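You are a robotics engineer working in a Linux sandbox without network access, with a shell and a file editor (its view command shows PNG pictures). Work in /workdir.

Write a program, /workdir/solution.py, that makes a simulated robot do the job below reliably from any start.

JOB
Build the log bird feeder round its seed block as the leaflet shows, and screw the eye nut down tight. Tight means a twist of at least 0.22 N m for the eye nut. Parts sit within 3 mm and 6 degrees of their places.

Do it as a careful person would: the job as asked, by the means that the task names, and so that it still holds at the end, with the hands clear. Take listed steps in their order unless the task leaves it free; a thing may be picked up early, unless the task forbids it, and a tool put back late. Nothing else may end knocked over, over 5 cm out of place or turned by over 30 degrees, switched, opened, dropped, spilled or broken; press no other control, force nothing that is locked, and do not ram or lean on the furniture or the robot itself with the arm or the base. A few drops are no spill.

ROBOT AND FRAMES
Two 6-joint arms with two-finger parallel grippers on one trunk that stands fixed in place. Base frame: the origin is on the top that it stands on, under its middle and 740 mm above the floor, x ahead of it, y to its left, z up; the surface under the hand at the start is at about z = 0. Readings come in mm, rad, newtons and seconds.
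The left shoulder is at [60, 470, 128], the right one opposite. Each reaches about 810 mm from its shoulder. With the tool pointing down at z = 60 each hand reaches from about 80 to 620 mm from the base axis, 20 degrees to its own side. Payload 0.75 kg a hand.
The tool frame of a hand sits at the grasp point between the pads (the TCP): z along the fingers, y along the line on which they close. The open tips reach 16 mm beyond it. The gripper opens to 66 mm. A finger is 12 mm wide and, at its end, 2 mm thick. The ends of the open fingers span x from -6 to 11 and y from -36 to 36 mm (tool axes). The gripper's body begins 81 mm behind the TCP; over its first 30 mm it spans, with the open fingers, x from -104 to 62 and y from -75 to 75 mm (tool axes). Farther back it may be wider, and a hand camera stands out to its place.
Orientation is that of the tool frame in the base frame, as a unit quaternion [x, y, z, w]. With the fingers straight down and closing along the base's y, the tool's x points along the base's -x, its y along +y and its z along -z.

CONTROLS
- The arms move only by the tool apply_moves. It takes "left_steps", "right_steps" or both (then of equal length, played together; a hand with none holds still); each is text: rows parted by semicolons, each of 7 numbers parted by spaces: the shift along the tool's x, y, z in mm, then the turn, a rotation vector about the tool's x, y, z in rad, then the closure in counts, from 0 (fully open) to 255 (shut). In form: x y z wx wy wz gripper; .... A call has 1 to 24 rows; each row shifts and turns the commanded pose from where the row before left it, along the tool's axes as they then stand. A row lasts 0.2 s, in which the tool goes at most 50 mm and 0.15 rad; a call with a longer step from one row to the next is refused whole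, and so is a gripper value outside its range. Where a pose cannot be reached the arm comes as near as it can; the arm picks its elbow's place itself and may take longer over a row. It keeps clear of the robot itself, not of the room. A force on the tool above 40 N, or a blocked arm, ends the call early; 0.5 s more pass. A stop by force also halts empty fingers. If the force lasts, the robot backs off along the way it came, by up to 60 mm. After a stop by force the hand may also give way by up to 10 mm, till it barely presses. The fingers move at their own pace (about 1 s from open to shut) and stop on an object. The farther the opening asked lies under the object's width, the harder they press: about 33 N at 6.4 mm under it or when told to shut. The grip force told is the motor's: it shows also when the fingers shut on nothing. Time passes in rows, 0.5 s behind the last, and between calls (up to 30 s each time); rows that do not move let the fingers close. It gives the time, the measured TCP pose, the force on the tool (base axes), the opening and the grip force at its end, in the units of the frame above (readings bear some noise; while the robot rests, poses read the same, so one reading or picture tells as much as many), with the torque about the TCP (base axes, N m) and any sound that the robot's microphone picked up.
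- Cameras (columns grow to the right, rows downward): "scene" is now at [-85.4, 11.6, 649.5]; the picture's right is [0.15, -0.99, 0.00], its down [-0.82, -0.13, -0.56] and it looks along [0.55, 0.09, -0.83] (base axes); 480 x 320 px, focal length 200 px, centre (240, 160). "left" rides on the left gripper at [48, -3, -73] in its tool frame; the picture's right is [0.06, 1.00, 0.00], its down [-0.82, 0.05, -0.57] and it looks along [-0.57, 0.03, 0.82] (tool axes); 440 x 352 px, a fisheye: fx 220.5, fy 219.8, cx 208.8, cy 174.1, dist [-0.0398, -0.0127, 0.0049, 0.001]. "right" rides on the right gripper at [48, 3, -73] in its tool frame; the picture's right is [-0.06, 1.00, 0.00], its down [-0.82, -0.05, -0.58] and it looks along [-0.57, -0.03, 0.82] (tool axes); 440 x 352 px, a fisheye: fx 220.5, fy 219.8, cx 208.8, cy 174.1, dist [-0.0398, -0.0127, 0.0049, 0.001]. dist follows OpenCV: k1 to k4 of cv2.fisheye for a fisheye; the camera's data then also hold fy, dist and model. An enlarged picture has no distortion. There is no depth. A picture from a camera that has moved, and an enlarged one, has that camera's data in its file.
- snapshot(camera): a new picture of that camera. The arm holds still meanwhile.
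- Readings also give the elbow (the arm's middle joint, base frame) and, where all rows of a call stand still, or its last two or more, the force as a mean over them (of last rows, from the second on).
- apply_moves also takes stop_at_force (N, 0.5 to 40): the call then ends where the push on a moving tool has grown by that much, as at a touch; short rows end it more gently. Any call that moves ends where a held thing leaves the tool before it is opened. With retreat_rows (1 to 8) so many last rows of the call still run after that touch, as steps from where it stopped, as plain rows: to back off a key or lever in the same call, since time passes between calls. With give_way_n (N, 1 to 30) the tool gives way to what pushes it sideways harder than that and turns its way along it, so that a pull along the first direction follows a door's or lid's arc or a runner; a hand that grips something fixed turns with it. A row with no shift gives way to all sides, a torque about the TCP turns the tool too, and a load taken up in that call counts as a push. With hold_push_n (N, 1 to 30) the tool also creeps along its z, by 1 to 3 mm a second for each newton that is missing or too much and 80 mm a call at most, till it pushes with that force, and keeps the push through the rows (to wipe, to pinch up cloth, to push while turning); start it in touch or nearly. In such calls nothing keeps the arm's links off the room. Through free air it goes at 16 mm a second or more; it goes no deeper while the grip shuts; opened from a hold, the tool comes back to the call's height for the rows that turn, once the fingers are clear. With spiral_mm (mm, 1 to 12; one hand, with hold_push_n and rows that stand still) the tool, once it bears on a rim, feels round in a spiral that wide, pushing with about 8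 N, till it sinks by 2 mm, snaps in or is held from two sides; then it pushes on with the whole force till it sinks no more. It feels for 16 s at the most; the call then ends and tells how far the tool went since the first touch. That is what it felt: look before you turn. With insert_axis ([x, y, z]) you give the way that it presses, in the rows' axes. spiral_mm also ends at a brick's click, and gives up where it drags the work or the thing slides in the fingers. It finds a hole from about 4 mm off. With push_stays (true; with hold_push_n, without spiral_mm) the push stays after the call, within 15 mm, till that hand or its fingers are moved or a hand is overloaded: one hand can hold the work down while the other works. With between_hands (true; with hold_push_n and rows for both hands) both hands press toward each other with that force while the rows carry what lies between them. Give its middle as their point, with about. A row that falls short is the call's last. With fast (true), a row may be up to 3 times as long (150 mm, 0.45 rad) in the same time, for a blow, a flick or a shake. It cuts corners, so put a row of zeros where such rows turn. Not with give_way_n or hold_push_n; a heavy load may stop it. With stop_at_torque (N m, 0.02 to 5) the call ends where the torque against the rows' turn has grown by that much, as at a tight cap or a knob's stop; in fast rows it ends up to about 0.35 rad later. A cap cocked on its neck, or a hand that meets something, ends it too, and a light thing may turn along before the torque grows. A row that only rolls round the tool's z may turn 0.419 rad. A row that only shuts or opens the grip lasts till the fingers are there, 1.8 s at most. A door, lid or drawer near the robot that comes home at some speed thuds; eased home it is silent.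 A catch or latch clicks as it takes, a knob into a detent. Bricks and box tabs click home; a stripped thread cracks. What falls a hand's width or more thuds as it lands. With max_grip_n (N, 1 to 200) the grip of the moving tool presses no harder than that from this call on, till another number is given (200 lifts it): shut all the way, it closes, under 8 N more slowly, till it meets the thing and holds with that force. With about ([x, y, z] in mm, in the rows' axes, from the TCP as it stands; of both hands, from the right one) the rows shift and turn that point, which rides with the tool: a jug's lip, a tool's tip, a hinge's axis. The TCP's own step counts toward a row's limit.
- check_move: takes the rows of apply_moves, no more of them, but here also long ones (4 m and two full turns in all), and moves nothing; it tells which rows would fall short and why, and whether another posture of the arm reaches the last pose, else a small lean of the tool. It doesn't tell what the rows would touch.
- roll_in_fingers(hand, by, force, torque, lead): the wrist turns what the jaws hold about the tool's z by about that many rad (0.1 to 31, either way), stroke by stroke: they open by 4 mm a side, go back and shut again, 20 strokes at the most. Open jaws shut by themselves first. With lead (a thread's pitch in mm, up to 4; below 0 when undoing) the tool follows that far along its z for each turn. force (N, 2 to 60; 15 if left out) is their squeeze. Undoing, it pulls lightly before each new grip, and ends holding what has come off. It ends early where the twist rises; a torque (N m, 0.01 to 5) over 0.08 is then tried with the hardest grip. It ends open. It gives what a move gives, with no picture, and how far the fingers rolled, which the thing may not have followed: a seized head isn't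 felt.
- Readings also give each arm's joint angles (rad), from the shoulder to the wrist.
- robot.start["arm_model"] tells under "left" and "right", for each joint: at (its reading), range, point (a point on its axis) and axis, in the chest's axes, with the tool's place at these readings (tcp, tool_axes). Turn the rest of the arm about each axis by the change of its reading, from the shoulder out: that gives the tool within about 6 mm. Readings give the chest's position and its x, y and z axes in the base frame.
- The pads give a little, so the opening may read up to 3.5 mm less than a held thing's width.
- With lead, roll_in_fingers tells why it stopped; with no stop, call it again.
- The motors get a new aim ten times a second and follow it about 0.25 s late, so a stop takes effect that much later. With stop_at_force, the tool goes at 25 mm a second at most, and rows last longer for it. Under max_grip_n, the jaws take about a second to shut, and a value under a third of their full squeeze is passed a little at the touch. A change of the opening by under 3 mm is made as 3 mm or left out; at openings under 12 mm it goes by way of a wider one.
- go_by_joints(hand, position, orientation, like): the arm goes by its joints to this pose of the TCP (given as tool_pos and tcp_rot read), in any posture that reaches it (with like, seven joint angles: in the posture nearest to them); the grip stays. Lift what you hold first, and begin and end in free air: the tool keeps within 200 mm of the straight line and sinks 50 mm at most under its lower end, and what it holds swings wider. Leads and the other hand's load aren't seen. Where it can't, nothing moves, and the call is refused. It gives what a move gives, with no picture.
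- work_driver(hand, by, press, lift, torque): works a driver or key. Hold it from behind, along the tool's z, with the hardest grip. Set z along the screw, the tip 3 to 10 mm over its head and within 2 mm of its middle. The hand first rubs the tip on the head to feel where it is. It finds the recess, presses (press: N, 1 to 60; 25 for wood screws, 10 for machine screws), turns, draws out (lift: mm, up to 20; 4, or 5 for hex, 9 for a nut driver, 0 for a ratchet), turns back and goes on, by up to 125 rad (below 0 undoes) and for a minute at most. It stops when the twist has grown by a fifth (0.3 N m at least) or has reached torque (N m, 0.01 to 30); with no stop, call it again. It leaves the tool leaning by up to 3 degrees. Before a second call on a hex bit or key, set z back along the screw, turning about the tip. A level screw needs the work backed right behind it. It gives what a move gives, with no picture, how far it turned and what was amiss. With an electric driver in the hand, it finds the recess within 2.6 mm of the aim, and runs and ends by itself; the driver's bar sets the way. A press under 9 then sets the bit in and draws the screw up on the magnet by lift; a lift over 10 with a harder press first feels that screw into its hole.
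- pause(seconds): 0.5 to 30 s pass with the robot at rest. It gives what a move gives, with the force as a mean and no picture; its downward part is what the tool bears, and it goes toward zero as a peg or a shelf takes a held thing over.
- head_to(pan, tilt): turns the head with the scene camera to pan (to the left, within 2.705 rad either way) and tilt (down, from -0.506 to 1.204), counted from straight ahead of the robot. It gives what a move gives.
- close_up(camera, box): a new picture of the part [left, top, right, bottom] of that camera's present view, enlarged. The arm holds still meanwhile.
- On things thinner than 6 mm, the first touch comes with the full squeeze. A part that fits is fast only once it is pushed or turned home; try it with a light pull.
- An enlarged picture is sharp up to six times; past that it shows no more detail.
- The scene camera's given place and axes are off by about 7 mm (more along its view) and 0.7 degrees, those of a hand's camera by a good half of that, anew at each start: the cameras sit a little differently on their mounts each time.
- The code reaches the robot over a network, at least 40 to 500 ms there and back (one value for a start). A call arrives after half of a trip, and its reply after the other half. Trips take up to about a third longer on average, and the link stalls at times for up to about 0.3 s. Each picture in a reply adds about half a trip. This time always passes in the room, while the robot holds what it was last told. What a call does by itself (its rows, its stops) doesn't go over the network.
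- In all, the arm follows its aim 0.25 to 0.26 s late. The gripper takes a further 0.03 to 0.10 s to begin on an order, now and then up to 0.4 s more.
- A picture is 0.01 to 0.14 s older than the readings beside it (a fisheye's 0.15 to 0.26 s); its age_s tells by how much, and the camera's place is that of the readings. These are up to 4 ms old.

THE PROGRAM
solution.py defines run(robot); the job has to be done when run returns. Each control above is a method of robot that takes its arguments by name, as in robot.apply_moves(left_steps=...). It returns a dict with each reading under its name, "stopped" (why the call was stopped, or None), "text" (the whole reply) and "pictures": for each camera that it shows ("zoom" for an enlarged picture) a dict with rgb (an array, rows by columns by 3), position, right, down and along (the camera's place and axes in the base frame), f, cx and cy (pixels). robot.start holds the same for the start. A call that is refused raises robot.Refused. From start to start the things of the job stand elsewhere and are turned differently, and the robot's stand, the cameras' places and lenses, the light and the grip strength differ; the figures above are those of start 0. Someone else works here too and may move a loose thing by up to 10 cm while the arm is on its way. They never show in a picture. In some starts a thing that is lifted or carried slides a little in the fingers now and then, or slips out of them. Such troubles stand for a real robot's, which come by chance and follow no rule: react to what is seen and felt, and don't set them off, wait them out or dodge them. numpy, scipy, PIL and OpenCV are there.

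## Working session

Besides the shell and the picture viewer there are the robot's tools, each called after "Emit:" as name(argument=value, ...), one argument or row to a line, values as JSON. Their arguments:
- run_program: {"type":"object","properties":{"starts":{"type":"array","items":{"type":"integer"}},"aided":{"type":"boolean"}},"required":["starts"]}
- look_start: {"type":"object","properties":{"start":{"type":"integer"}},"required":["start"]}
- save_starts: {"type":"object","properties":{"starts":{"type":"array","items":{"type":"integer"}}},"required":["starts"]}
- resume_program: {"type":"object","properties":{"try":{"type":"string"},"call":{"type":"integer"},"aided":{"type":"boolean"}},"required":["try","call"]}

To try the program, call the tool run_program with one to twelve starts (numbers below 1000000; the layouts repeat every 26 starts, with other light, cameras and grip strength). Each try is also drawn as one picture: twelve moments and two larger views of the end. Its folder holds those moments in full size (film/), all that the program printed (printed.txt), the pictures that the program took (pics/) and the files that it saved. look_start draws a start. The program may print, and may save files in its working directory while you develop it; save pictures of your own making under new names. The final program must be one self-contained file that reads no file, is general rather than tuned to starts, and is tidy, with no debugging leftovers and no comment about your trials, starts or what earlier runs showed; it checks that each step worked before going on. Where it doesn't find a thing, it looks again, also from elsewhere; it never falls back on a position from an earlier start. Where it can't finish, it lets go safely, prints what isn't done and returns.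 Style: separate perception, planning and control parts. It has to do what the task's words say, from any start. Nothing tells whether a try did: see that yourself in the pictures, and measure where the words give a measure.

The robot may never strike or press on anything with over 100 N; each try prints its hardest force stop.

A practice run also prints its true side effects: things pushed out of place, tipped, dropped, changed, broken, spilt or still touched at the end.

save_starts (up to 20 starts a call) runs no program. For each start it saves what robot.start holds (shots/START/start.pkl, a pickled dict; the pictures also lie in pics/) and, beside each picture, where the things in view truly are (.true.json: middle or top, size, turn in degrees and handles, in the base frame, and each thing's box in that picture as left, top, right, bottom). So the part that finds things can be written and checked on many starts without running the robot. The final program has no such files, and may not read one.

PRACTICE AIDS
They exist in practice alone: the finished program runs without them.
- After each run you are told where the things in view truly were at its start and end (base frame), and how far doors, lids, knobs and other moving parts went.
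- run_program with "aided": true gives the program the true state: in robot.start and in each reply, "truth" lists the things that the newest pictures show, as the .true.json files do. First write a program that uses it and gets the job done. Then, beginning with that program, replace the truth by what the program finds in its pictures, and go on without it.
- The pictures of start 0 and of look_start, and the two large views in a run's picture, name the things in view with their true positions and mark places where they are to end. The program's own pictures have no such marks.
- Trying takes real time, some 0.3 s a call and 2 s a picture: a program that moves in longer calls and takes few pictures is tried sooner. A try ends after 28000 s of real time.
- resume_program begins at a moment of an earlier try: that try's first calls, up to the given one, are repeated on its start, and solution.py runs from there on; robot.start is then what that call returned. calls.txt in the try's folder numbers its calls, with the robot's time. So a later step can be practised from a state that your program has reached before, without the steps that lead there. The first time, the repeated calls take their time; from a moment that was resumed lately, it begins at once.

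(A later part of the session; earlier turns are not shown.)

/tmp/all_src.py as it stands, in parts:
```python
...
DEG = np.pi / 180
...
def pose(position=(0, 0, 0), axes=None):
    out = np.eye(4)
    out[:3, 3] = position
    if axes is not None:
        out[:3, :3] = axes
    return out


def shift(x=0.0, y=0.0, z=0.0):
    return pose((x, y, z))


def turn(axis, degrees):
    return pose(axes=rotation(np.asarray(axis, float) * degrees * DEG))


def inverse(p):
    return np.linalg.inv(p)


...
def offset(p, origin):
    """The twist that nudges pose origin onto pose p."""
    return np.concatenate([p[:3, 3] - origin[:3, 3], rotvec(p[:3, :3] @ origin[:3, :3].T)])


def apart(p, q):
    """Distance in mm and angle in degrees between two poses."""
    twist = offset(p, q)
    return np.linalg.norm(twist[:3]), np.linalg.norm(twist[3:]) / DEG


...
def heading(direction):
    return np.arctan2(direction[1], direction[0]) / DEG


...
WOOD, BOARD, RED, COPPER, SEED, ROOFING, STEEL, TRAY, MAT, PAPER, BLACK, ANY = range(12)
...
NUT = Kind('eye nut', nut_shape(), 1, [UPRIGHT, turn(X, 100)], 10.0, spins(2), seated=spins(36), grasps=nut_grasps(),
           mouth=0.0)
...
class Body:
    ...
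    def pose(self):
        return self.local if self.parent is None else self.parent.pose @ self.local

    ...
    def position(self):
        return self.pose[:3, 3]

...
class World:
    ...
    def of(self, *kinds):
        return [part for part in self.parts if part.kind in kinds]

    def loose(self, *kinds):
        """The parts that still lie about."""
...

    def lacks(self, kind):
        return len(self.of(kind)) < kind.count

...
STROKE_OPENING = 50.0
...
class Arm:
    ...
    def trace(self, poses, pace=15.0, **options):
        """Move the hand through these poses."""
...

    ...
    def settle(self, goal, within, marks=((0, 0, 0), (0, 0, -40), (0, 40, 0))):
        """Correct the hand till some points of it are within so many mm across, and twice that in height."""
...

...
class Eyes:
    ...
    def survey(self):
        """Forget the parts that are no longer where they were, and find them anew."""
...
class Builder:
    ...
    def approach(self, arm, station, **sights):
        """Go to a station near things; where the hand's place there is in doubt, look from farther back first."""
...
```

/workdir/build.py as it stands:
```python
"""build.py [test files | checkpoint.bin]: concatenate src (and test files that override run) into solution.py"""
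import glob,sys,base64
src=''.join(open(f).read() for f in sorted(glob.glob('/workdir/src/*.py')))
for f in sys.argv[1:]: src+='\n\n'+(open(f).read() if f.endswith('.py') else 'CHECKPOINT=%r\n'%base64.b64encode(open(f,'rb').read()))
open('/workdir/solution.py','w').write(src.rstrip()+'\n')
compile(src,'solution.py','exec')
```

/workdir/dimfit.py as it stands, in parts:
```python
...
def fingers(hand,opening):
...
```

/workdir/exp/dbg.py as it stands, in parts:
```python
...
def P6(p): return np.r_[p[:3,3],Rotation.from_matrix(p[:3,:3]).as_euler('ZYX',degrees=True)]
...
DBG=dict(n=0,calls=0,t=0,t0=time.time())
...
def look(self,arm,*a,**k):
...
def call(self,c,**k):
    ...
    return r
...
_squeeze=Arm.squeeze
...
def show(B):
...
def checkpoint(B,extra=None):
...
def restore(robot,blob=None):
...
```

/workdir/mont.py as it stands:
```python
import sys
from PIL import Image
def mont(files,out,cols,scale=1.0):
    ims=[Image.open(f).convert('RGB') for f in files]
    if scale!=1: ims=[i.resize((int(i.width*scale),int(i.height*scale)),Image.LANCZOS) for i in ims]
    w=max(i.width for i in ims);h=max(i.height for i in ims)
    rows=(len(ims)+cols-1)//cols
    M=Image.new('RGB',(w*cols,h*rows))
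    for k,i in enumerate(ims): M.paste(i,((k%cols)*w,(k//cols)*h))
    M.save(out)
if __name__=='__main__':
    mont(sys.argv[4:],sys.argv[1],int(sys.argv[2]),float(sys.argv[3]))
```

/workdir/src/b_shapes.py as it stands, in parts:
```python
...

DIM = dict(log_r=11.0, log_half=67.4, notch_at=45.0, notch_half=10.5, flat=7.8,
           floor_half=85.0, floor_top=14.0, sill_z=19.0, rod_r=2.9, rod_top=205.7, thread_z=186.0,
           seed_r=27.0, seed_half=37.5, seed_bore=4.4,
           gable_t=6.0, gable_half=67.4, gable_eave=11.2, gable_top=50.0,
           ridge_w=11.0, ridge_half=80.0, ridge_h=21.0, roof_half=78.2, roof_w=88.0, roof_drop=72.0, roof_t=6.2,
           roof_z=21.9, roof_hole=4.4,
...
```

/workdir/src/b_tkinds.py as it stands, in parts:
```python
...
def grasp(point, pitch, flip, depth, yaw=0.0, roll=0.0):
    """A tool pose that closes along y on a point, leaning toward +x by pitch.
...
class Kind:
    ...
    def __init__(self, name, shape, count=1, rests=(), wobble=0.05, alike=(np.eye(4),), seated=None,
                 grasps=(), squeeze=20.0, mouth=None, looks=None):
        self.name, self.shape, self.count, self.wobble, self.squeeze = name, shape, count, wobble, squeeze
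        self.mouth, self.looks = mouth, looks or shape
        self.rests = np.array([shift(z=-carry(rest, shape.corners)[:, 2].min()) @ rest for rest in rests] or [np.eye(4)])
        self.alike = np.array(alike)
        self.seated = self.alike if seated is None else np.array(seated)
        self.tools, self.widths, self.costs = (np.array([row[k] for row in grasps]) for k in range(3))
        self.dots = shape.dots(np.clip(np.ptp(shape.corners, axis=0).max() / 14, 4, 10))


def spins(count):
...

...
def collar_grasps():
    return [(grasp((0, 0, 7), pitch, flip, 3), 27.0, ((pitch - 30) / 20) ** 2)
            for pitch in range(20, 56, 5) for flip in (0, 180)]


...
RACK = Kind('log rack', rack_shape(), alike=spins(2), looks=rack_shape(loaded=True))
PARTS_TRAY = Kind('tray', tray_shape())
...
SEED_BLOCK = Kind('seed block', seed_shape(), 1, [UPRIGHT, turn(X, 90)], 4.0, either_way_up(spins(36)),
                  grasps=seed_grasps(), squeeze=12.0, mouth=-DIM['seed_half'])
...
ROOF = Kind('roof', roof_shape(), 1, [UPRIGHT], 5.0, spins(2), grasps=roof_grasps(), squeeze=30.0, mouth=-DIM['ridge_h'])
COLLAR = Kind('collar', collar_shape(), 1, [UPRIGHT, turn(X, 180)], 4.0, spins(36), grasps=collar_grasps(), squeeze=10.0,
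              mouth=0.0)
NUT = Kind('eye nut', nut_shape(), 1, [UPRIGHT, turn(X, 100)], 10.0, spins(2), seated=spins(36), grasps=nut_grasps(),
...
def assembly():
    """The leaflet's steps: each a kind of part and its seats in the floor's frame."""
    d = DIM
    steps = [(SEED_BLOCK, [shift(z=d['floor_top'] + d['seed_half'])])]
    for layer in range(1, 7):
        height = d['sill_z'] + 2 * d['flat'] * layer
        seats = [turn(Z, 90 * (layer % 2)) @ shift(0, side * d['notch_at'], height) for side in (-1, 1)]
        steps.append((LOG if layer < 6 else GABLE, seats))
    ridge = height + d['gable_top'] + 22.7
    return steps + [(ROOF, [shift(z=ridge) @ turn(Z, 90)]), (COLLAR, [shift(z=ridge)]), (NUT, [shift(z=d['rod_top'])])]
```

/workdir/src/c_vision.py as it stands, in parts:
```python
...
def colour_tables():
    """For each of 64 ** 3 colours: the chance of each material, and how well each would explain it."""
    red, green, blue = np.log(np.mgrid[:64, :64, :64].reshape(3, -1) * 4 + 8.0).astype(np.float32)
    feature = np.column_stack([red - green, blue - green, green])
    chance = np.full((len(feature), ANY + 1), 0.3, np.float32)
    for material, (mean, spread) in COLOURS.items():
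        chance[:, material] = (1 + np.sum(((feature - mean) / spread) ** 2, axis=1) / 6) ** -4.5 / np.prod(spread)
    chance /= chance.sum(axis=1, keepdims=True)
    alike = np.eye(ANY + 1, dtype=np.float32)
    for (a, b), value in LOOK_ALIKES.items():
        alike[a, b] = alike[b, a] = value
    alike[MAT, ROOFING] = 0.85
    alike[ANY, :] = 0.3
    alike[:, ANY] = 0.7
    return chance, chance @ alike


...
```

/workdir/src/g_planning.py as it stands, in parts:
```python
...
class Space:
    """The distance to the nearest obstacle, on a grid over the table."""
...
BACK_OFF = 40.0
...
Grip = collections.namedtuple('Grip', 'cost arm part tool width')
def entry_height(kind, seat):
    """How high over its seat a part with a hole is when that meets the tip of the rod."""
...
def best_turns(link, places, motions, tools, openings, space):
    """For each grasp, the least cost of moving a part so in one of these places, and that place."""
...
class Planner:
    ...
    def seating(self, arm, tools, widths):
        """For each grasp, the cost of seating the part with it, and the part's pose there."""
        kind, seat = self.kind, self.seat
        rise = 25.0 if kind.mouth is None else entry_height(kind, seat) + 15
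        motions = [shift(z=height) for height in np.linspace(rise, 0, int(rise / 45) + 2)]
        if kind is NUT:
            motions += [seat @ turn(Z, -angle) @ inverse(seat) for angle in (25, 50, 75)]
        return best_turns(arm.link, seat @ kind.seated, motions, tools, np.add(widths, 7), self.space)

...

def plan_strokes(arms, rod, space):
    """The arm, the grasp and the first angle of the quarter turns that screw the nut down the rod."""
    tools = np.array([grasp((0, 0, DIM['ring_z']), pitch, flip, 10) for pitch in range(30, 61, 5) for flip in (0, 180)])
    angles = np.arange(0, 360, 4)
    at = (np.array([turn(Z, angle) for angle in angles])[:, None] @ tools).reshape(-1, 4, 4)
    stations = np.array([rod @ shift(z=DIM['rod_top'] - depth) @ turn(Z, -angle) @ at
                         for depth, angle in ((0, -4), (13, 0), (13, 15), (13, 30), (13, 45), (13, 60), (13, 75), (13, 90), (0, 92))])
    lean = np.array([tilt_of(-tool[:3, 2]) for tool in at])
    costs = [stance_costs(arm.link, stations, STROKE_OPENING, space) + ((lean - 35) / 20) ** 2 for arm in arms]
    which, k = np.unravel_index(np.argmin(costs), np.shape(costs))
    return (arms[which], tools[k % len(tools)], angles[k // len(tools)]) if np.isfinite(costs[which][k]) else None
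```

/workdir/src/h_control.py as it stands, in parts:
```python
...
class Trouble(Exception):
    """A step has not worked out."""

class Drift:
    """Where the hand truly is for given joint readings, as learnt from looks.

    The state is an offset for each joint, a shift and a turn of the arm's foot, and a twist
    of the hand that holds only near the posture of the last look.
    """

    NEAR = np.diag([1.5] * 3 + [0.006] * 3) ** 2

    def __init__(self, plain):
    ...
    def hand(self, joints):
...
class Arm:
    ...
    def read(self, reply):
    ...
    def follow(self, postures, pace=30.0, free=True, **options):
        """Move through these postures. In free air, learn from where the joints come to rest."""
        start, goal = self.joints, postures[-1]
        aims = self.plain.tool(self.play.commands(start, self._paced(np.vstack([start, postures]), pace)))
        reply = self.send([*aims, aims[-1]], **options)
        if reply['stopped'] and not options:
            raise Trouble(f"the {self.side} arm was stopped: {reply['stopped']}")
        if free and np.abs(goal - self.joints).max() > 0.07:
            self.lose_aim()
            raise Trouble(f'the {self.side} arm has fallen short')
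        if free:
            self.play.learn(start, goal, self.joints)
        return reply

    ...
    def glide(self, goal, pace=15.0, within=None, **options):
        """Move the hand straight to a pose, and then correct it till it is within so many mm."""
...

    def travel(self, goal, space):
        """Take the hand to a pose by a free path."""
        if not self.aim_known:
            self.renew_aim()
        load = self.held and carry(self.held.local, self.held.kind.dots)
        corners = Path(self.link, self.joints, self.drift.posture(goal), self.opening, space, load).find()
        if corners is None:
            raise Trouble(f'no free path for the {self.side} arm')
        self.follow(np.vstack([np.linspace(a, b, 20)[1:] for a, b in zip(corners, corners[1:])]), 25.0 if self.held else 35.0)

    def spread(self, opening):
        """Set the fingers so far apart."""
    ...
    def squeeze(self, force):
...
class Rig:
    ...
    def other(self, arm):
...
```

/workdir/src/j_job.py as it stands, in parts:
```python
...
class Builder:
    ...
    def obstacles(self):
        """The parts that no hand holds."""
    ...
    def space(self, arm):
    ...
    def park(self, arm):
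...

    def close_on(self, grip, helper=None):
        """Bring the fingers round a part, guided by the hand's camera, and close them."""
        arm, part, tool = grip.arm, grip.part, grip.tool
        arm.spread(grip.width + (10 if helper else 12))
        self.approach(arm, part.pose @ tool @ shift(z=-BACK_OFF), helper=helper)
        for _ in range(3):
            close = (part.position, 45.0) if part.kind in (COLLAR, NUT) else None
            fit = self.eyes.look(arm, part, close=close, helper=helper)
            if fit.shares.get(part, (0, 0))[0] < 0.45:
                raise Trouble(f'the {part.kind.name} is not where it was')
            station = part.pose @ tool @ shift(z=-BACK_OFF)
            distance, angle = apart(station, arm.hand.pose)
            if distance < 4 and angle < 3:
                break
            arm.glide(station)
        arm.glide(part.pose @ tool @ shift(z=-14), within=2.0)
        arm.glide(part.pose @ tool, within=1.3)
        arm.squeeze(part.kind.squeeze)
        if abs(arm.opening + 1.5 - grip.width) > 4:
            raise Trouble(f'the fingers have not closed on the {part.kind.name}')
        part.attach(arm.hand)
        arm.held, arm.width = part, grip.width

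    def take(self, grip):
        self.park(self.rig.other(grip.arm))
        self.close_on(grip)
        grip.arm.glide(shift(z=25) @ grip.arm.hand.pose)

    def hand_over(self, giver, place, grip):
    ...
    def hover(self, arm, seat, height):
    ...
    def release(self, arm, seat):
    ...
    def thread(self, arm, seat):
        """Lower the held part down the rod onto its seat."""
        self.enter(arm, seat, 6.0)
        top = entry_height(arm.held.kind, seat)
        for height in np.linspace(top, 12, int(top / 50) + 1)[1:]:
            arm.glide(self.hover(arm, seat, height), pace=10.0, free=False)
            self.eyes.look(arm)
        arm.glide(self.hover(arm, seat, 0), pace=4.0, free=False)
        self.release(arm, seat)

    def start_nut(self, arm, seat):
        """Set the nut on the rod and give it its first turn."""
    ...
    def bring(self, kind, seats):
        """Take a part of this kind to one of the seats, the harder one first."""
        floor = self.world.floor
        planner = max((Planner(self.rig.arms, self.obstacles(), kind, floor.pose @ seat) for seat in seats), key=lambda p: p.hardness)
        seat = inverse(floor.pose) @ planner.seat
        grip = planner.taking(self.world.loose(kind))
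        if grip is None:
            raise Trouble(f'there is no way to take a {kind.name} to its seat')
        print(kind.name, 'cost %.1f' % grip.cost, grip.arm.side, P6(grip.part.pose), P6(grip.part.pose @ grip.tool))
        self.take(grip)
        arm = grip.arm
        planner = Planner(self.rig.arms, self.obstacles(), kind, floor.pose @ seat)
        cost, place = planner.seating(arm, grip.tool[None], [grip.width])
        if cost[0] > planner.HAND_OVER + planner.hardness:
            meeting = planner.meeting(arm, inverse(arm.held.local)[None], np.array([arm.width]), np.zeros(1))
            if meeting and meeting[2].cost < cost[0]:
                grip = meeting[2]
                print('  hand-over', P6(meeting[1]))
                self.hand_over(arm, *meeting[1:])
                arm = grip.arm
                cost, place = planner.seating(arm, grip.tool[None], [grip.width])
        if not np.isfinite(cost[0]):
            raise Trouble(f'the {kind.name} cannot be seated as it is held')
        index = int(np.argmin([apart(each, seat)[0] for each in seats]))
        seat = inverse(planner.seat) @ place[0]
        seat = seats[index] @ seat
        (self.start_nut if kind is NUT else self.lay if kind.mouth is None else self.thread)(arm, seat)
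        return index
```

```bash
cd /workdir; grep '!!' runs/025_start12/printed.txt | cut -c1-60 | head; python3 - <<'EOF'
import pickle,numpy as np,re
np.set_printoptions(precision=1,suppress=True,linewidth=200)
JL=pickle.load(open('/workdir/runs/025_start12/joints.pkl','rb'))
stops=[int(l.split()[1]) for l in open('/workdir/runs/025_start12/printed.txt') if '!!' in l]
for k,(s,q0,aims,q1,c,h) in enumerate(JL):
    tag='STOP' if c in stops else ''
    if any(0<=c-x<=4 for x in stops[:4]) or c<475: print(c,tag,len(aims),(q1-q0)*1000,'  end-aim',(q1-aims[-1])*1000)
EOF
```

```text
  !! 466 apply_moves stopped in row 2 (left hand): the held 
  !! 485 apply_moves stopped in row 2 (left hand): the held 
  !! 504 apply_moves stopped in row 3 (left hand): the held 
  !! 516 apply_moves stopped in row 3 (left hand): the held 
  !! 526 apply_moves stopped in row 3 (left hand): the held 
  !! 536 apply_moves stopped in row 3 (left hand): the held 
  !! 552 apply_moves stopped in row 2 (left hand): the held 
  !! 564 apply_moves stopped in row 3 (left hand): the held 
  !! 578 apply_moves stopped in row 3 (left hand): the held 
  !! 590 apply_moves stopped in row 3 (left hand): the held 
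446  2 [ 0. -7.  9.  0. -4.  0.]   end-aim [ -5.7  44.7 -13.6  11.1   1.4 -10.8]
449  36 [-908.  -72.  361. 1461. -474. 3988.]   end-aim [  3.4  13.3 -12.2  -5.4  10.    3.2]
452  6 [ 37.  82. -57.   9. -30.   5.]   end-aim [ -1.8  14.1   2.8 -11.5   8.2   9.9]
453  3 [-18.   0.  -2.  12.   0. -12.]   end-aim [ 3.6 28.3  1.4 -6.3  5.6  6. ]
454  3 [ 14.   0.   0. -10.   0.   1.]   end-aim [-0.9 28.3 -5.2 -6.7  5.6  5.1]
455  2 [-12.   0.   0.   8.  -2.   0.]   end-aim [ 3.7 28.3 -5.2 -8.9  3.6  4.1]
456  2 [10.  0.  2.  0.  6.  0.]   end-aim [-0.7 28.3 -3.2 -5.9  4.5  4.1]
457  2 [-10.   0.   0.   4.  -2.  -3.]   end-aim [ 2.5 28.3  3.1 -1.9 10.1  1.1]
458  2 [ 9. -2.  0. -2. -2. -2.]   end-aim [-0.4 26.3  4.4  0.4  4.6  2.1]
459  2 [-4.  2. -2. -9. -2.  5.]   end-aim [ 6.3 14.5  3.4 -7.6  4.6  9.1]
460  4 [  0.   5.  10.  16. -15. -10.]   end-aim [ 1.5 10.3 -6.7 -7.6  4.7  3.9]
461  3 [-2.  0.  0.  3. -6.  0.]   end-aim [-0.5 10.3 -6.7 -4.6 -1.3  3.9]
462  6 [ -1. -12.  -8.  -3.  21.   3.]   end-aim [ 0.5 45.2  3.2  4.1  4.  -8.7]
464  15 [ 0. -3. -2.  0.  0.  0.]   end-aim [ 0.5 42.2  1.2  4.1  4.  -8.7]
465  15 [ 0. -2. -2.  0.  0.  0.]   end-aim [ 0.5 40.2 -0.8  4.1  4.  -8.7]
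466 STOP 15 [ 0.  0.  0. -2. -3.  2.]   end-aim [ 0.5 40.2 -0.8  2.1  1.  -6.7]
468  7 [  0.   7.   7.   4. -16.   4.]   end-aim [ -4.3   5.8 -13.8  -8.7   8.3   8.1]
469  2 [-11.   0.   2.   3. -10.   7.]   end-aim [-15.3   5.8 -11.8  -5.7  -1.7  15.1]
470  2 [0. 0. 0. 0. 0. 0.]   end-aim [-15.3   5.8 -11.8  -5.7  -1.7  15.1]
471  6 [ -3. -61.  45. -17.  64. -13.]   end-aim [ 4.3 49.3 -8.9 -5.3  8.9  6.7]
485 STOP 15 [ 0.  0.  0. -2. -2. -7.]   end-aim [-0.6 31.4 10.7  2.  -1.3 -8. ]
487  7 [ -2.   7.   9.  11. -11.  -2.]   end-aim [-7.4 -3.3 -2.2 -1.6 11.1  3.4]
488  2 [ 0. -4.  0.  7. -5. -5.]   end-aim [-7.4 -7.3 -2.2  5.4  6.1 -1.6]
489  2 [0. 0. 0. 0. 0. 0.]   end-aim [-7.4 -7.3 -2.2  5.4  6.1 -1.6]
504 STOP 15 [ 0.  0.  0.  7. -5. -9.]   end-aim [  1.5  30.9   9.7   4.2  -2.7 -10.9]
506  8 [  0.  10.   9.   8. -17.   0.]   end-aim [ 1.5 -0.7 -3.6 -1.1  2.6  3.3]
507  2 [-16.   0.  -2.   6.  -4.   3.]   end-aim [-14.5  -0.7  -5.6   4.9  -1.4   6.3]
508  2 [-1.  0.  0.  0.  0.  0.]   end-aim [-15.5  -0.7  -5.6   4.9  -1.4   6.3]
516 STOP 3 [  1. -15.  -8. -16.  17.  17.]   end-aim [ 2.7 35.5 13.5 -2.5 -4.4 -0.3]
517  2 [0. 0. 0. 0. 2. 5.]   end-aim [ 1.7 21.8  5.7 -0.8  3.6  3.3]
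518  2 [0. 0. 0. 0. 0. 0.]   end-aim [ 1.7 21.8  5.7 -0.8  3.6  3.3]
519  6 [-54. -25. -14. 100. 124. -59.]   end-aim [ 4.3 40.8 12.1  0.8 -2.9 -1.6]
```

```bash
cd /workdir
python3 - <<'EOF'
import re
p='/workdir/src/b_shapes.py';s=open(p).read()
s=s.replace("flat=7.8,","flat=8.0,")
open(p,'w').write(s)
p='/workdir/src/b_tkinds.py';s=open(p).read()
s=s.replace('''    return [(grasp((0, 0, 7), pitch, flip, 3), 27.0, ((pitch - 30) / 20) ** 2)
            for pitch in range(20, 56, 5) for flip in (0, 180)]
''','''    """By the rim, with the fingertips reaching past it."""
    return [(shift(x=-2.5) @ grasp((0, 0, 5 * np.sin(pitch * DEG) - 3.5), pitch, flip, 0), 27.0, ((pitch - 30) / 20) ** 2)
            for pitch in range(20, 56, 5) for flip in (0, 180)]


def collar_pinches():
    """By the cone, where the collar stands on a flat top."""
    return np.array([shift(x=-4) @ grasp((0, 0, 5 * np.sin(pitch * DEG) + 3), pitch, flip, 0)
                     for pitch in range(10, 41, 5) for flip in (0, 180)])
''')
s=s.replace("grasps=(), squeeze=20.0, mouth=None, looks=None):","grasps=(), squeeze=20.0, mouth=None, drop=0.0, looks=None):")
s=s.replace("self.mouth, self.looks = mouth, looks or shape","self.mouth, self.drop, self.looks = mouth, drop, looks or shape")
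s=s.replace("grasps=collar_grasps(), squeeze=10.0,\n              mouth=0.0)","grasps=collar_grasps(), squeeze=15.0,\n              mouth=0.0, drop=8.0)")
s=s.replace("steps = [(SEED_BLOCK, [shift(z=d['floor_top'] + d['seed_half'])])]","steps = [(SEED_BLOCK, [shift(z=d['floor_top'] + d['seed_half'] + 1)])]")
s=s.replace("ridge = height + d['gable_top'] + 22.7","ridge = height + d['gable_top'] + 23.0")
open(p,'w').write(s)
p='/workdir/src/g_planning.py';s=open(p).read()
s=s.replace("motions = [shift(z=height) for height in np.linspace(rise, 0, int(rise / 45) + 2)]","motions = [shift(z=height) for height in np.linspace(rise, kind.drop, int(rise / 45) + 2)]")
s=s.replace('''def plan_strokes(''','''def rail_spots(world):
    """Poses on the rails of the tray and of the rack, with x along the rail."""
    d = DIM
    on_tray = [shift(d['tray_rail_x'] + side * d['notch_at'], d['tray_rail_y'] + along, d['rail_top']) @ turn(Z, 90)
               for side in (-1, 1) for along in (-20, 0, 20)]
    on_rack = [shift(along, row + side * d['notch_at'], d['rail_top'])
               for row in (-76, 76) for side in (-1, 1) for along in (-70, 0, 70)]
    spots = [part.pose @ spot @ half for part in world.of(PARTS_TRAY, RACK)
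             for spot in (on_rack if part.kind is RACK else on_tray) for half in spins(2)]
    return np.array(spots)


def plan_perch(arms, collar, spots, space):
    """The pinch that takes the collar to one of these spots, and the spot; or None."""
    tools, options = collar_pinches(), []
    openings, motions = np.full(len(tools), 38.0), [shift(z=20), np.eye(4)]
    for arm in arms:
        cost, places = best_turns(arm.link, collar.pose @ COLLAR.alike, motions, tools, openings, space)
        for spot in spots:
            total = cost + best_turns(arm.link, spot[None], motions, tools, openings, space)[0] + apart(spot, collar.pose)[0] / 100
            k = np.argmin(total)
            options.append((Grip(total[k], arm, collar, inverse(collar.pose) @ places[k] @ tools[k], 27.0), spot @ tools[k]))
    return min((option for option in options if np.isfinite(option[0].cost)), key=lambda option: option[0].cost, default=None)


def plan_strokes(''')
open(p,'w').write(s)
p='/workdir/src/h_control.py';s=open(p).read()
s=s.replace('''class Drift:
''','''class Slip(Trouble):
    """The held part has left the fingers."""


class Drift:
''')
s=s.replace('''        if reply['stopped'] and not options:
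''','''        if reply['stopped'] and 'left the tool' in reply['stopped']:
            raise Slip(f'a part has slipped from the {self.side} hand')
        if reply['stopped'] and not options:
''')
s=s.replace("def travel(self, goal, space):","def travel(self, goal, space, pace=None):").replace("25.0 if self.held else 35.0)","pace or (25.0 if self.held else 35.0))")
open(p,'w').write(s)
p='/workdir/src/j_job.py';s=open(p).read()
s=s.replace("def close_on(self, grip, helper=None):","def close_on(self, grip, helper=None, sink=0.0, force=None):")
s=s.replace('''        arm.glide(part.pose @ tool, within=1.3)
        arm.squeeze(part.kind.squeeze)
''','''        arm.glide(part.pose @ tool, within=1.3)
        if sink:
            arm.glide(shift(z=-sink) @ part.pose @ tool, pace=4.0, free=False)
        arm.squeeze(force or part.kind.squeeze)
''')
s=s.replace('''        self.close_on(grip)
        grip.arm.glide(shift(z=25) @ grip.arm.hand.pose)
''','''        self.close_on(grip, sink=3.0 * (grip.part.kind is COLLAR))
        grip.arm.glide(shift(z=25) @ grip.arm.hand.pose)

    def pinch(self, grip):
        """Lift the collar by its cone, which slides out of a firm grip; a light one holds it, if not every time."""
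        arm, collar = grip.arm, grip.part
        for _ in range(12):
            self.close_on(grip, sink=4.0, force=4.0)
            stood = collar.pose
            try:
                arm.glide(shift(z=13) @ arm.hand.pose, pace=3.0, free=False)
                if arm.opening > 24:
                    return
                arm.glide(stood @ inverse(collar.local), pace=3.0, free=False)
            except Slip:
                pass
            collar.parent, collar.local, arm.held = None, stood, None
        raise Trouble('the collar slides out of the fingers')

    def perch(self, collar):
        """Set the collar on a rail that is narrower than it, so that the fingers can reach past its rim."""
        plan = plan_perch(self.rig.arms, collar, rail_spots(self.world), Space(self.obstacles()))
        if plan is None:
            raise Trouble('there is no way to take the collar to a rail')
        grip, goal = plan
        print('perch', grip.cost, P6(grip.part.pose @ grip.tool), P6(goal))
        arm = grip.arm
        self.park(self.rig.other(arm))
        self.pinch(grip)
        rails = self.world.of(PARTS_TRAY, RACK)
        arm.travel(shift(z=10) @ goal, self.space(arm), pace=12.0)
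        rail = min(rails, key=lambda part: apart(part.pose, goal)[0])
        goal = inverse(rail.pose) @ goal
        self.eyes.look(arm, rail)
        arm.glide(rail.pose @ goal, pace=4.0, within=1.5)
        arm.glide(shift(z=-4) @ rail.pose @ goal, pace=3.0, free=False)
        arm.spread(grip.width + 12)
        collar.parent, collar.local, arm.held = None, pose((*collar.position[:2], DIM['rail_top'])), None
        arm.glide(arm.hand.pose @ shift(z=-BACK_OFF))
''')
s=s.replace('''        top = entry_height(arm.held.kind, seat)
        for height in np.linspace(top, 12, int(top / 50) + 1)[1:]:''','''        top, drop = entry_height(arm.held.kind, seat), arm.held.kind.drop
        for height in np.linspace(top, 12, int(top / 50) + 1)[1:]:''')
s=s.replace("        arm.glide(self.hover(arm, seat, 0), pace=4.0, free=False)\n        self.release(arm, seat)\n\n    def start_nut","        arm.glide(self.hover(arm, seat, drop), pace=4.0, free=False)\n        self.release(arm, seat)\n\n    def start_nut")
s=s.replace('''        floor = self.world.floor
        planner = max(''','''        floor = self.world.floor
        for collar in self.world.loose(kind) if kind is COLLAR else ():
            if collar.pose[2, 2] > 0 and collar.position[2] < DIM['rail_top'] - 3:
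                self.perch(collar)
        planner = max(''')
open(p,'w').write(s)
EOF
cat > exp/fix.py <<'EOF'
def fix_old(B):
    w=B.world
    for kind,seats in assembly():
        for p in w.of(kind):
            if p.parent is w.floor:
                d=[np.linalg.norm(s[:3,3]-p.local[:3,3]) for s in seats]
                if min(d)<5: p.local=p.local.copy();p.local[2,3]=seats[0][2,3]
    for t in w.of(PARTS_TRAY):
        if abs(heading(t.pose[:3,0]))>90: t.pose=t.pose@turn(Z,180)
    for c in w.loose(COLLAR): c.pose=shift(*c.position[:2],10.7)
EOF
cat > exp/e11.py <<'EOF'
def run(robot):
    B,todo=restore(robot);fix_old(B)
    try:
        for kind,seats in assembly()[-2:]:
            if B.world.lacks(kind):
                for a in B.rig.arms: B.park(a)
                B.eyes.survey();show(B)
            B.bring(kind,seats);checkpoint(B)
    except Exception: traceback.print_exc(file=__import__('sys').stdout)
EOF
python3 build.py exp/dbg.py exp/fix.py runs/021_start1/cp_367.bin exp/e11.py
```

```text
(no output)
```

Emit:
resume_program(
  try="021_start1",
  call=367,
)

```text
start 1: the program ran to its end; ended at 728 s after 4 calls; force stops 0; side effects: none; picture: runs/026_start1/film.png
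truly, at the start (base frame, mm): feeder floor middle [447.0, 13.0, 103.0], turned 99.0 degrees; notched log middle [598.0, -336.0, 26.0], turned 90.0 degrees; notched log middle [598.0, -184.0, 26.0], turned 90.0 degrees; notched log middle [554.0, -336.0, 26.0], turned 90.0 degrees; notched log middle [554.0, -184.0, 26.0], turned 90.0 degrees; notched log middle [510.0, -336.0, 26.0], turned 90.0 degrees; notched log middle [510.0, -184.0, 26.0], turned 90.0 degrees; notched log middle [466.0, -336.0, 26.0], turned 90.0 degrees; notched log middle [466.0, -184.0, 26.0], turned 90.0 degrees; notched log middle [422.0, -336.0, 26.0], turned 90.0 degrees; notched log middle [422.0, -184.0, 26.0], turned 90.0 degrees; seed block middle [591.0, 172.0, 49.0], turned 91.0 degrees; gable middle [458.0, 150.0, 46.0], turned -179.0 degrees; gable middle [458.0, 194.0, 46.0], turned -179.0 degrees; feeder roof middle [455.0, 366.0, 47.0], turned -176.0 degrees; copper collar middle [590.0, 262.0, 16.0], turned 91.0 degrees
truly, at the end (base frame, mm): feeder floor middle [448.0, 12.0, 103.0], turned 99.0 degrees; notched log middle [403.0, 5.0, 83.0], turned 99.0 degrees; notched log middle [441.0, 56.0, 99.0], turned 9.0 degrees; notched log middle [492.0, 19.0, 83.0], turned 99.0 degrees; notched log middle [455.0, -32.0, 99.0], turned 9.0 degrees; notched log middle [455.0, -33.0, 67.0], turned -171.0 degrees; notched log middle [441.0, 56.0, 67.0], turned 9.0 degrees; notched log middle [455.0, -33.0, 35.0], turned -171.0 degrees; notched log middle [404.0, 5.0, 51.0], turned 99.0 degrees; notched log middle [441.0, 57.0, 35.0], turned -171.0 degrees; notched log middle [492.0, 19.0, 51.0], turned 99.0 degrees; seed block middle [447.0, 12.0, 53.0], turned 26.0 degrees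; gable middle [403.0, 5.0, 134.0], turned 99.0 degrees; gable middle [492.0, 19.0, 134.0], turned 99.0 degrees; feeder roof middle [450.0, 12.0, 151.0], turned -81.0 degrees; copper collar middle [590.0, 262.0, 16.0], turned 91.0 degrees
perch 3.106957862360532 [579.8 274.1  29.6  50.  -15.  180. ] [ 499.3  210.    37.1  -88.9  -15.  -180. ]
  L88 c371 l share 0.64 0.44 hand [ 0.6  0.6 -0.1  0.1  0.  -0. ] floor [-0.2  1.3 -0.1]
Traceback (most recent call last):
  File "solution.py", line 2231, in run
    B.bring(kind,seats);checkpoint(B)
    ~~~~~~~^^^^^^^^^^^^
  File "solution.py", line 2102, in bring
    self.perch(collar)
    ~~~~~~~~~~^^^^^^^^
  File "solution.py", line 2000, in perch
    self.pinch(grip)
    ~~~~~~~~~~^^^^^^
  File "solution.py", line 1979, in pinch
    self.close_on(grip, sink=4.0, force=4.0)
    ~~~~~~~~~~~~~^^^^^^^^^^^^^^^^^^^^^^^^^^^
  File "solution.py", line 1954, in close_on
    raise Trouble(f'the {part.kind.name} is not where it was')
<run_path>.Trouble: the collar is not where it was
```

```bash
cd /workdir; python3 mont.py m.png 2 1 runs/026_start1/L088_*.jpg
```

```text
(no output)
```

View /workdir/m.png

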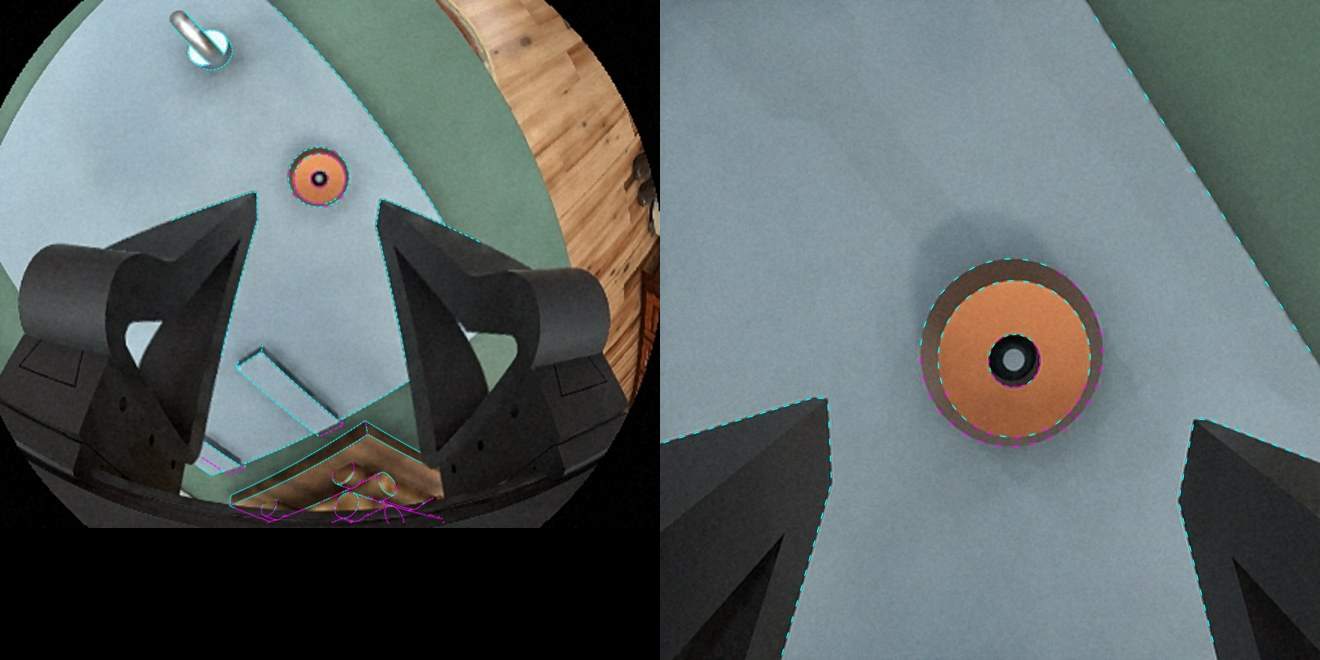

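```bash
cd /workdir; python3 - <<'EOF'
p='/workdir/src/c_vision.py';s=open(p).read()
s=s.replace("    alike[MAT, ROOFING] = 0.85\n","    alike[MAT, ROOFING] = 0.85\n    alike[[STEEL, BLACK], COPPER] = 0.3\n")
open(p,'w').write(s)
EOF
python3 build.py exp/dbg.py exp/fix.py runs/021_start1/cp_367.bin exp/e11.py
```

```text
(no output)
```

Emit:
resume_program(
  try="021_start1",
  call=367,
)

```text
start 1: the program ran to its end; ended at 930 s after 139 calls; force stops 0; side effects: none; picture: runs/027_start1/film.png
truly, at the start (base frame, mm): feeder floor middle [447.0, 13.0, 103.0], turned 99.0 degrees; notched log middle [598.0, -336.0, 26.0], turned 90.0 degrees; notched log middle [598.0, -184.0, 26.0], turned 90.0 degrees; notched log middle [554.0, -336.0, 26.0], turned 90.0 degrees; notched log middle [554.0, -184.0, 26.0], turned 90.0 degrees; notched log middle [510.0, -336.0, 26.0], turned 90.0 degrees; notched log middle [510.0, -184.0, 26.0], turned 90.0 degrees; notched log middle [466.0, -336.0, 26.0], turned 90.0 degrees; notched log middle [466.0, -184.0, 26.0], turned 90.0 degrees; notched log middle [422.0, -336.0, 26.0], turned 90.0 degrees; notched log middle [422.0, -184.0, 26.0], turned 90.0 degrees; seed block middle [591.0, 172.0, 49.0], turned 91.0 degrees; gable middle [458.0, 150.0, 46.0], turned -179.0 degrees; gable middle [458.0, 194.0, 46.0], turned -179.0 degrees; feeder roof middle [455.0, 366.0, 47.0], turned -176.0 degrees; copper collar middle [590.0, 262.0, 16.0], turned 91.0 degrees
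truly, at the end (base frame, mm): feeder floor middle [449.0, 12.0, 103.0], turned 99.0 degrees; notched log middle [404.0, 5.0, 83.0], turned 98.0 degrees; notched log middle [442.0, 55.0, 99.0], turned 9.0 degrees; notched log middle [493.0, 18.0, 83.0], turned 98.0 degrees; notched log middle [456.0, -33.0, 99.0], turned 8.0 degrees; notched log middle [456.0, -33.0, 67.0], turned -171.0 degrees; notched log middle [443.0, 56.0, 67.0], turned 9.0 degrees; notched log middle [456.0, -34.0, 35.0], turned -171.0 degrees; notched log middle [405.0, 5.0, 51.0], turned 99.0 degrees; notched log middle [442.0, 56.0, 35.0], turned -171.0 degrees; notched log middle [493.0, 18.0, 51.0], turned 98.0 degrees; seed block middle [448.0, 11.0, 53.0], turned 25.0 degrees; gable middle [404.0, 5.0, 134.0], turned 99.0 degrees; feeder roof middle [451.0, 12.0, 151.0], turned -81.0 degrees; copper collar middle [450.0, 11.0, 192.0], turned 34.0 degrees; eye nut middle [449.0, 12.0, 225.0], turned 94.0 degrees
 share 0.74 0.62 hand [-0.1 -0.1 -0.6  0.1  0.1 -0.1] held [ 0.   0.  -0.1 -0.  -0.2 -0. ] floor [0.1 0.  0. ]
    align [[-0.2, 0.5, 19.3]]
  L97 c437 l share 0.74 0.58 hand [ 0.3  0.2  1.2 -0.2 -0.1  0.1] held [-0.  -0.   0.   0.1 -0.1  0. ] floor [-0.4 -0.1 -0.1]
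    enter [-0.9  0.5 -1.2]
  L98 c441 l share 0.74 0.64 hand [ 0.2 -0.  -0.8  0.1  0.  -0. ] held [ 0. -0. -0.  0.  0.  0.] floor [0.  0.1 0.1]
    align [[-0.4, 0.1, 22.4]]
  L99 c445 l share 0.73 0.53 hand [-0.2 -0.3  0.2 -0.   0.  -0. ] held [-0.   0.   0.  -0.1  0.2 -0.1] floor [ 0.5 -0.1  0. ]
    enter [ -0.7  -0.5 -10.5]
  L100 c449 l share 0.75 0.63 hand [ 0.1 -0.1 -0.   0.  -0.   0. ] floor [-0.2 -0.1 -0. ]
    seated [  0.6 121.9] [ 0.5 -0.7 -0.2  0.3  0.2 -0. ]
CP 449 t 850 real 211
eye nut cost 2.9 left [585.3 358.7  10.7  89.8  -0.4  -1.4] [584.5 359.8  43.4  88.7  39.6 178.2]
  L101 c454 l share 0.83 0.78 hand [ 0.7  0.   0.3 -0.   0.2 -0.2] floor [-0.4  0.  -0.1]
  grip left 3.2 20.2
  L102 c463 l share 0.73 0.85 hand [ 0.3  0.1  1.1 -0.2  0.2 -0. ] held [ 0.4 -0.4  1.1 -0.2  0.5  0.1] floor [-0.6  0.2 -0. ]
  L103 c467 l share 0.79 0.86 hand [ 0.5 -0.4 -0.  -0.   0.  -0.1] held [-0.1 -0.   0.3 -0.1  0.7 -0.4] floor [0.7 0.2 0.1]
    align [[-0.6, -1.3, 1.8]]
  L104 c474 l share 0.79 0.82 hand [-0.1 -0.4  0.6 -0.1  0.  -0. ] held [-0.   0.   0.  -0.1 -0.1 -0.1] floor [ 0.1 -0.  -0. ]
    align [[0.1, 0.2, 3.8]]
  L105 c478 l share 0.79 0.88 hand [-0.3  0.2 -0.4  0.1  0.1  0. ] held [ 0.  -0.  -0.   0.   0.1 -0.2] floor [ 0.3 -0.2 -0. ]
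    enter [-0.4  0.   0.5]
  L106 c482 l share 0.79 0.85 hand [ 0.2 -0.   0.1  0.  -0.1  0. ] held [-0.  -0.   0.   0.  -0.  -0.1] floor [-0.2  0.1  0. ]
    align [[0.3, -0.6, 2.7]]
  L107 c486 l share 0.79 0.83 hand [-0.2 -0.2 -0.1 -0.   0.  -0. ] held [ 0.   0.  -0.  -0.1  0.   0.1] floor [0.2 0.  0. ]
    enter [-0.3  0.1  0.5]
  L108 c490 l share 0.79 0.84 hand [ 0.  -0.1 -0.1 -0.   0.  -0. ] held [-0. -0.  0.  0.  0.  0.] floor [-0.1  0.  -0. ]
    align [[0.2, 0.1, 3.7]]
  L109 c494 l share 0.79 0.86 hand [ 0.   0.2 -1.1  0.2  0.  -0. ] held [-0.  -0.  -0.  -0.  -0.  -0.1] floor [ 0.2 -0.1  0. ]
    enter [-0.6  0.3  0.6]
  L110 c498 l share 0.80 0.85 hand [ 0.2  0.   1.1 -0.1 -0.1  0. ] held [ 0.  0.  0.  0.  0. -0.] floor [-0.4  0.  -0. ]
    align [[0.6, 0.2, 4.8]]
  L111 c502 l share 0.79 0.83 hand [ 0.2  0.1  0.6 -0.1 -0.   0. ] held [ 0.  -0.1 -0.   0.1  0.1  0. ] floor [ 0.1 -0.1  0. ]
    enter [-1.2  0.3 -2.4]
CP 506 t 930 real 421
```

```bash
cd /workdir; head -26 runs/027_start1/printed.txt | cut -c1-170; python3 mont.py m.png 3 0.75 runs/027_start1/L096_1.jpg runs/027_start1/L097_1.jpg runs/027_start1/L100_0.jpg runs/027_start1/L105_1.jpg runs/027_start1/L105_2.jpg runs/027_start1/L111_1.jpg
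```

```text
perch 3.106957862360532 [579.8 274.1  29.6  50.  -15.  180. ] [ 499.3  210.    37.1  -88.9  -15.  -180. ]
  L88 c371 l share 0.69 0.69 hand [ 0.3  0.5  0.   0.   0.  -0.1] floor [-0.2  1.2 -0.1]
  grip left 26.3 3.0
  L89 c382 l share 0.91 0.90 hand [ 0.   0.   1.2 -0.2 -0.2  0.1] held [ 0.6 -0.1  1.4 -0.2  0.1 -0. ] floor [ 0.   0.1 -0.2]
collar cost 1.9 left [500.  205.8  18.2   0.    0.    0. ] [ 500.   215.1   28.8  -90.   -35.  -180. ]
  L90 c390 l share 0.79 0.65 hand [-0.4  0.1 -0.5  0.1  0.2  0.1] floor [ 0.2 -0.   0.1]
  grip left 26.2 15.3
  L91 c400 l share 0.70 0.50 hand [-1.4 -0.7  0.7  0.1 -0.3  0. ] held [-0.  -1.8  0.5 -0.8  0.6 -0.6] floor [ 0.4 -0.7  0.1]
  L92 c404 l share 0.75 0.63 hand [ 0.3 -0.1  0.3 -0.   0.1 -0. ] held [-0.1 -0.6 -0.2  0.5 -0.4  0.4] floor [ 0.4 -0.1  0.1]
    align [[0.0, 0.7, 21.8]]
  L93 c412 l share 0.74 0.61 hand [ 0.4  0.   0.3  0.  -0.   0. ] held [ 0.  -0.  -0.   0.2 -0.2  0.1] floor [-0.1  0.1 -0. ]
    align [[0.5, -0.2, 22.1]]
  L94 c416 l share 0.74 0.62 hand [-0.2  0.1 -0.4  0.   0.1  0. ] held [-0.  -0.   0.   0.1 -0.1  0. ] floor [ 0.4  0.  -0. ]
    enter [ 0.2 -0.5  1.4]
  L95 c420 l share 0.75 0.63 hand [ 0.  -0.2  0.1  0.   0.  -0. ] held [-0.  0.  0.  0. -0.  0.] floor [-0.  0.  0.]
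    align [[1.3, -0.3, 19.8]]
  L96 c433 l share 0.74 0.62 hand [-0.1 -0.1 -0.6  0.1  0.1 -0.1] held [ 0.   0.  -0.1 -0.  -0.2 -0. ] floor [0.1 0.  0. ]
    align [[-0.2, 0.5, 19.3]]
  L97 c437 l share 0.74 0.58 hand [ 0.3  0.2  1.2 -0.2 -0.1  0.1] held [-0.  -0.   0.   0.1 -0.1  0. ] floor [-0.4 -0.1 -0.1]
    enter [-0.9  0.5 -1.2]
  L98 c441 l share 0.74 0.64 hand [ 0.2 -0.  -0.8  0.1  0.  -0. ] held [ 0. -0. -0.  0.  0.  0.] floor [0.  0.1 0.1]
    align [[-0.4, 0.1, 22.4]]
  L99 c445 l share 0.73 0.53 hand [-0.2 -0.3  0.2 -0.   0.  -0. ] held [-0.   0.   0.  -0.1  0.2 -0.1] floor [ 0.5 -0.1  0. ]
    enter [ -0.7  -0.5 -10.5]
  L100 c449 l share 0.75 0.63 hand [ 0.1 -0.1 -0.   0.  -0.   0. ] floor [-0.2 -0.1 -0. ]
    seated [  0.6 121.9] [ 0.5 -0.7 -0.2  0.3  0.2 -0. ]
```

View /workdir/m.png

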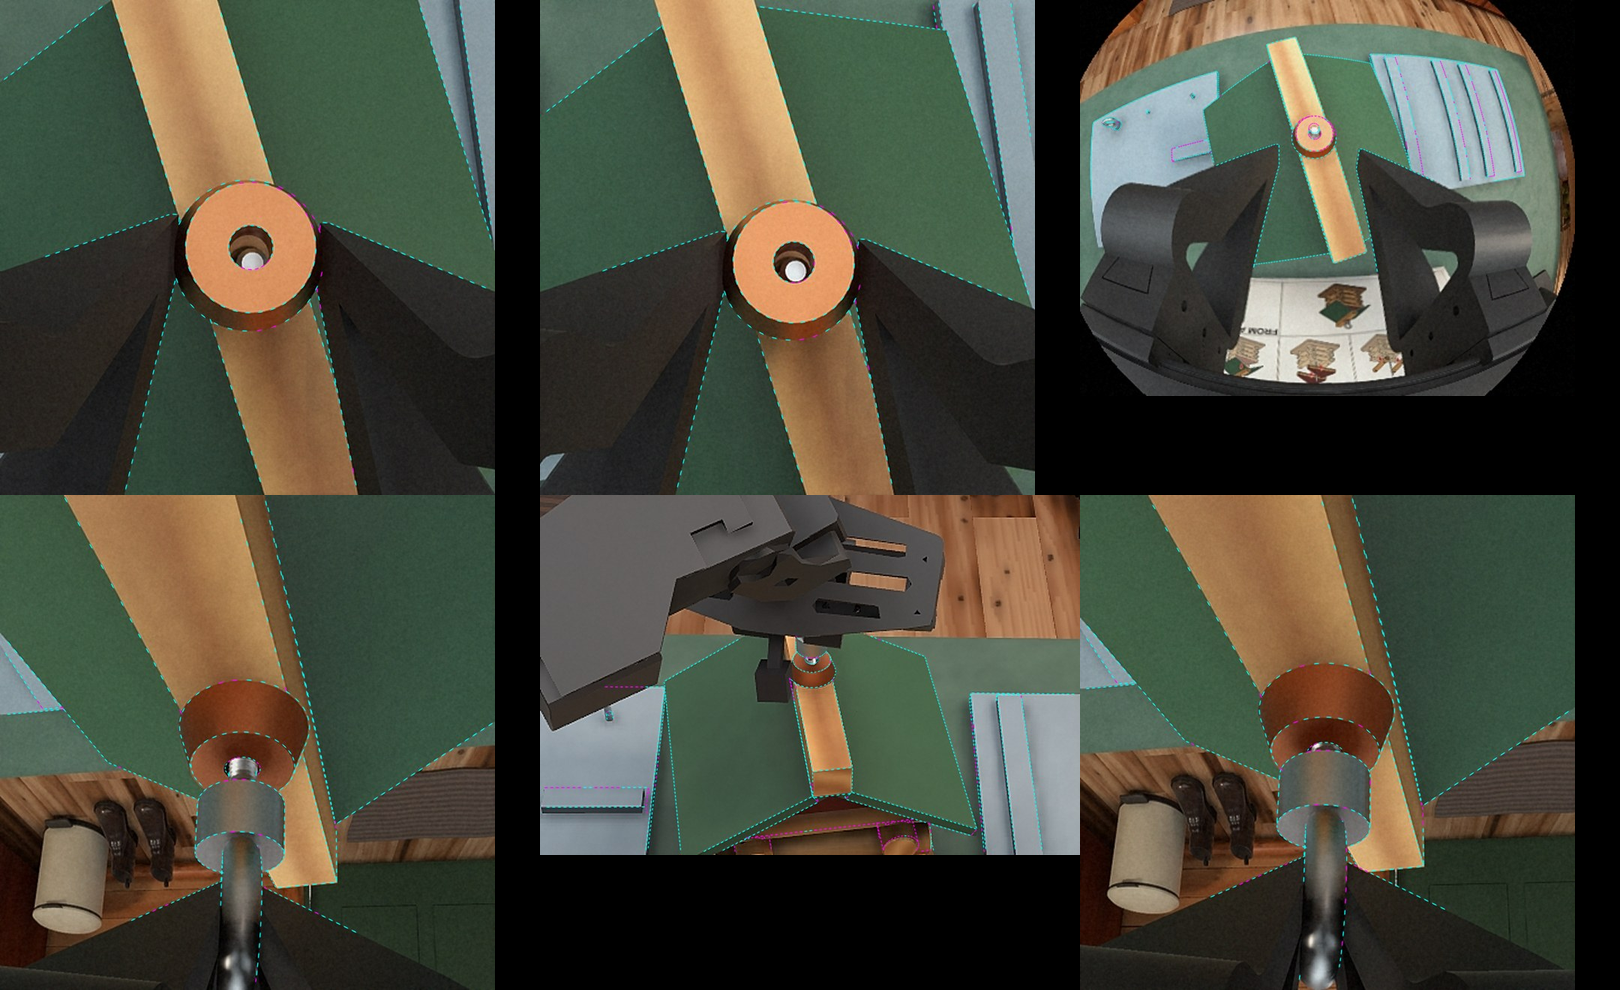

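```bash
cd /workdir; tail -3 runs/027_start1/calls.txt | cut -c1-200; cat > exp/e12.py <<'EOF'
def truth(B,cam='left'):
    r=B.rig.call('snapshot',camera='scene');T={t['name']:t for t in r.get('truth',[])}
    return T
def run(robot):
    B,todo=restore(robot);w=B.world
    try:
        nut,floor=w.of(NUT)[0],w.floor
        arm,tool,first=plan_strokes(B.rig.arms,floor.pose,Space([p for p in B.obstacles() if p is not nut]))
        print(arm.side,P6(tool),first,P6(nut.local))
        print(truth(B).get('eye nut'))
        hand=lambda a:floor.pose@shift(z=nut.local[2,3])@turn(Z,a)@tool
        arm.spread(STROKE_OPENING)
        ang=heading(nut.local[:3,0]);start=first-(first-ang)%90
        if start<first-70: start=first
        B.approach(arm,hand(start)@shift(z=-BACK_OFF));B.eyes.look(arm,nut,close=(nut.position+20*Z,45.));print(P6(nut.local),start)
        nut.local=shift(z=nut.local[2,3])@turn(Z,heading(nut.local[:3,0]))
        arm.glide(hand(start),within=1.5)
        for k in range(34):
            _squeeze(arm,8);o0=arm.opening
            r=arm.trace([hand(a) for a in np.linspace(start,first-90,31)[1:]],pace=30,free=False)
            o1=arm.opening;tq=r['left_torque'];e=offset(arm.hand.pose,hand(first-90))*[1,1,1,57,57,57]
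            nut.local=shift(z=nut.local[2,3]-0.25)@turn(Z,heading(nut.local[:3,0])-(start-first+90))
            arm.spread(STROKE_OPENING);start=first
            arm.trace([hand(a) for a in np.linspace(first-90,first,31)[1:]],pace=40)
            if k%4==3:
                B.eyes.look(arm,nut,close=(nut.position+20*Z,45.));print('   seen',P6(nut.local))
                nut.local=shift(z=nut.local[2,3])@turn(Z,heading(nut.local[:3,0]));checkpoint(B,(tool,first))
            arm.settle(hand(first),1.5)
            T=truth(B);t=T.get('eye nut',{});f=T.get('feeder floor',{})
            print('S',k,DBG['calls'],o0,o1,tq,e,t.get('centre'),t.get('yaw'),f.get('centre'),f.get('yaw'))
            if o0<10 and o1>o0+3: break
        checkpoint(B,(tool,first))
    except Exception: traceback.print_exc(file=__import__('sys').stdout)
EOF
python3 build.py exp/dbg.py runs/027_start1/cp_506.bin exp/e12.py
```

```text
504 925.1 s apply_moves
505 927.3 s apply_moves
506 929.5 s apply_moves
```

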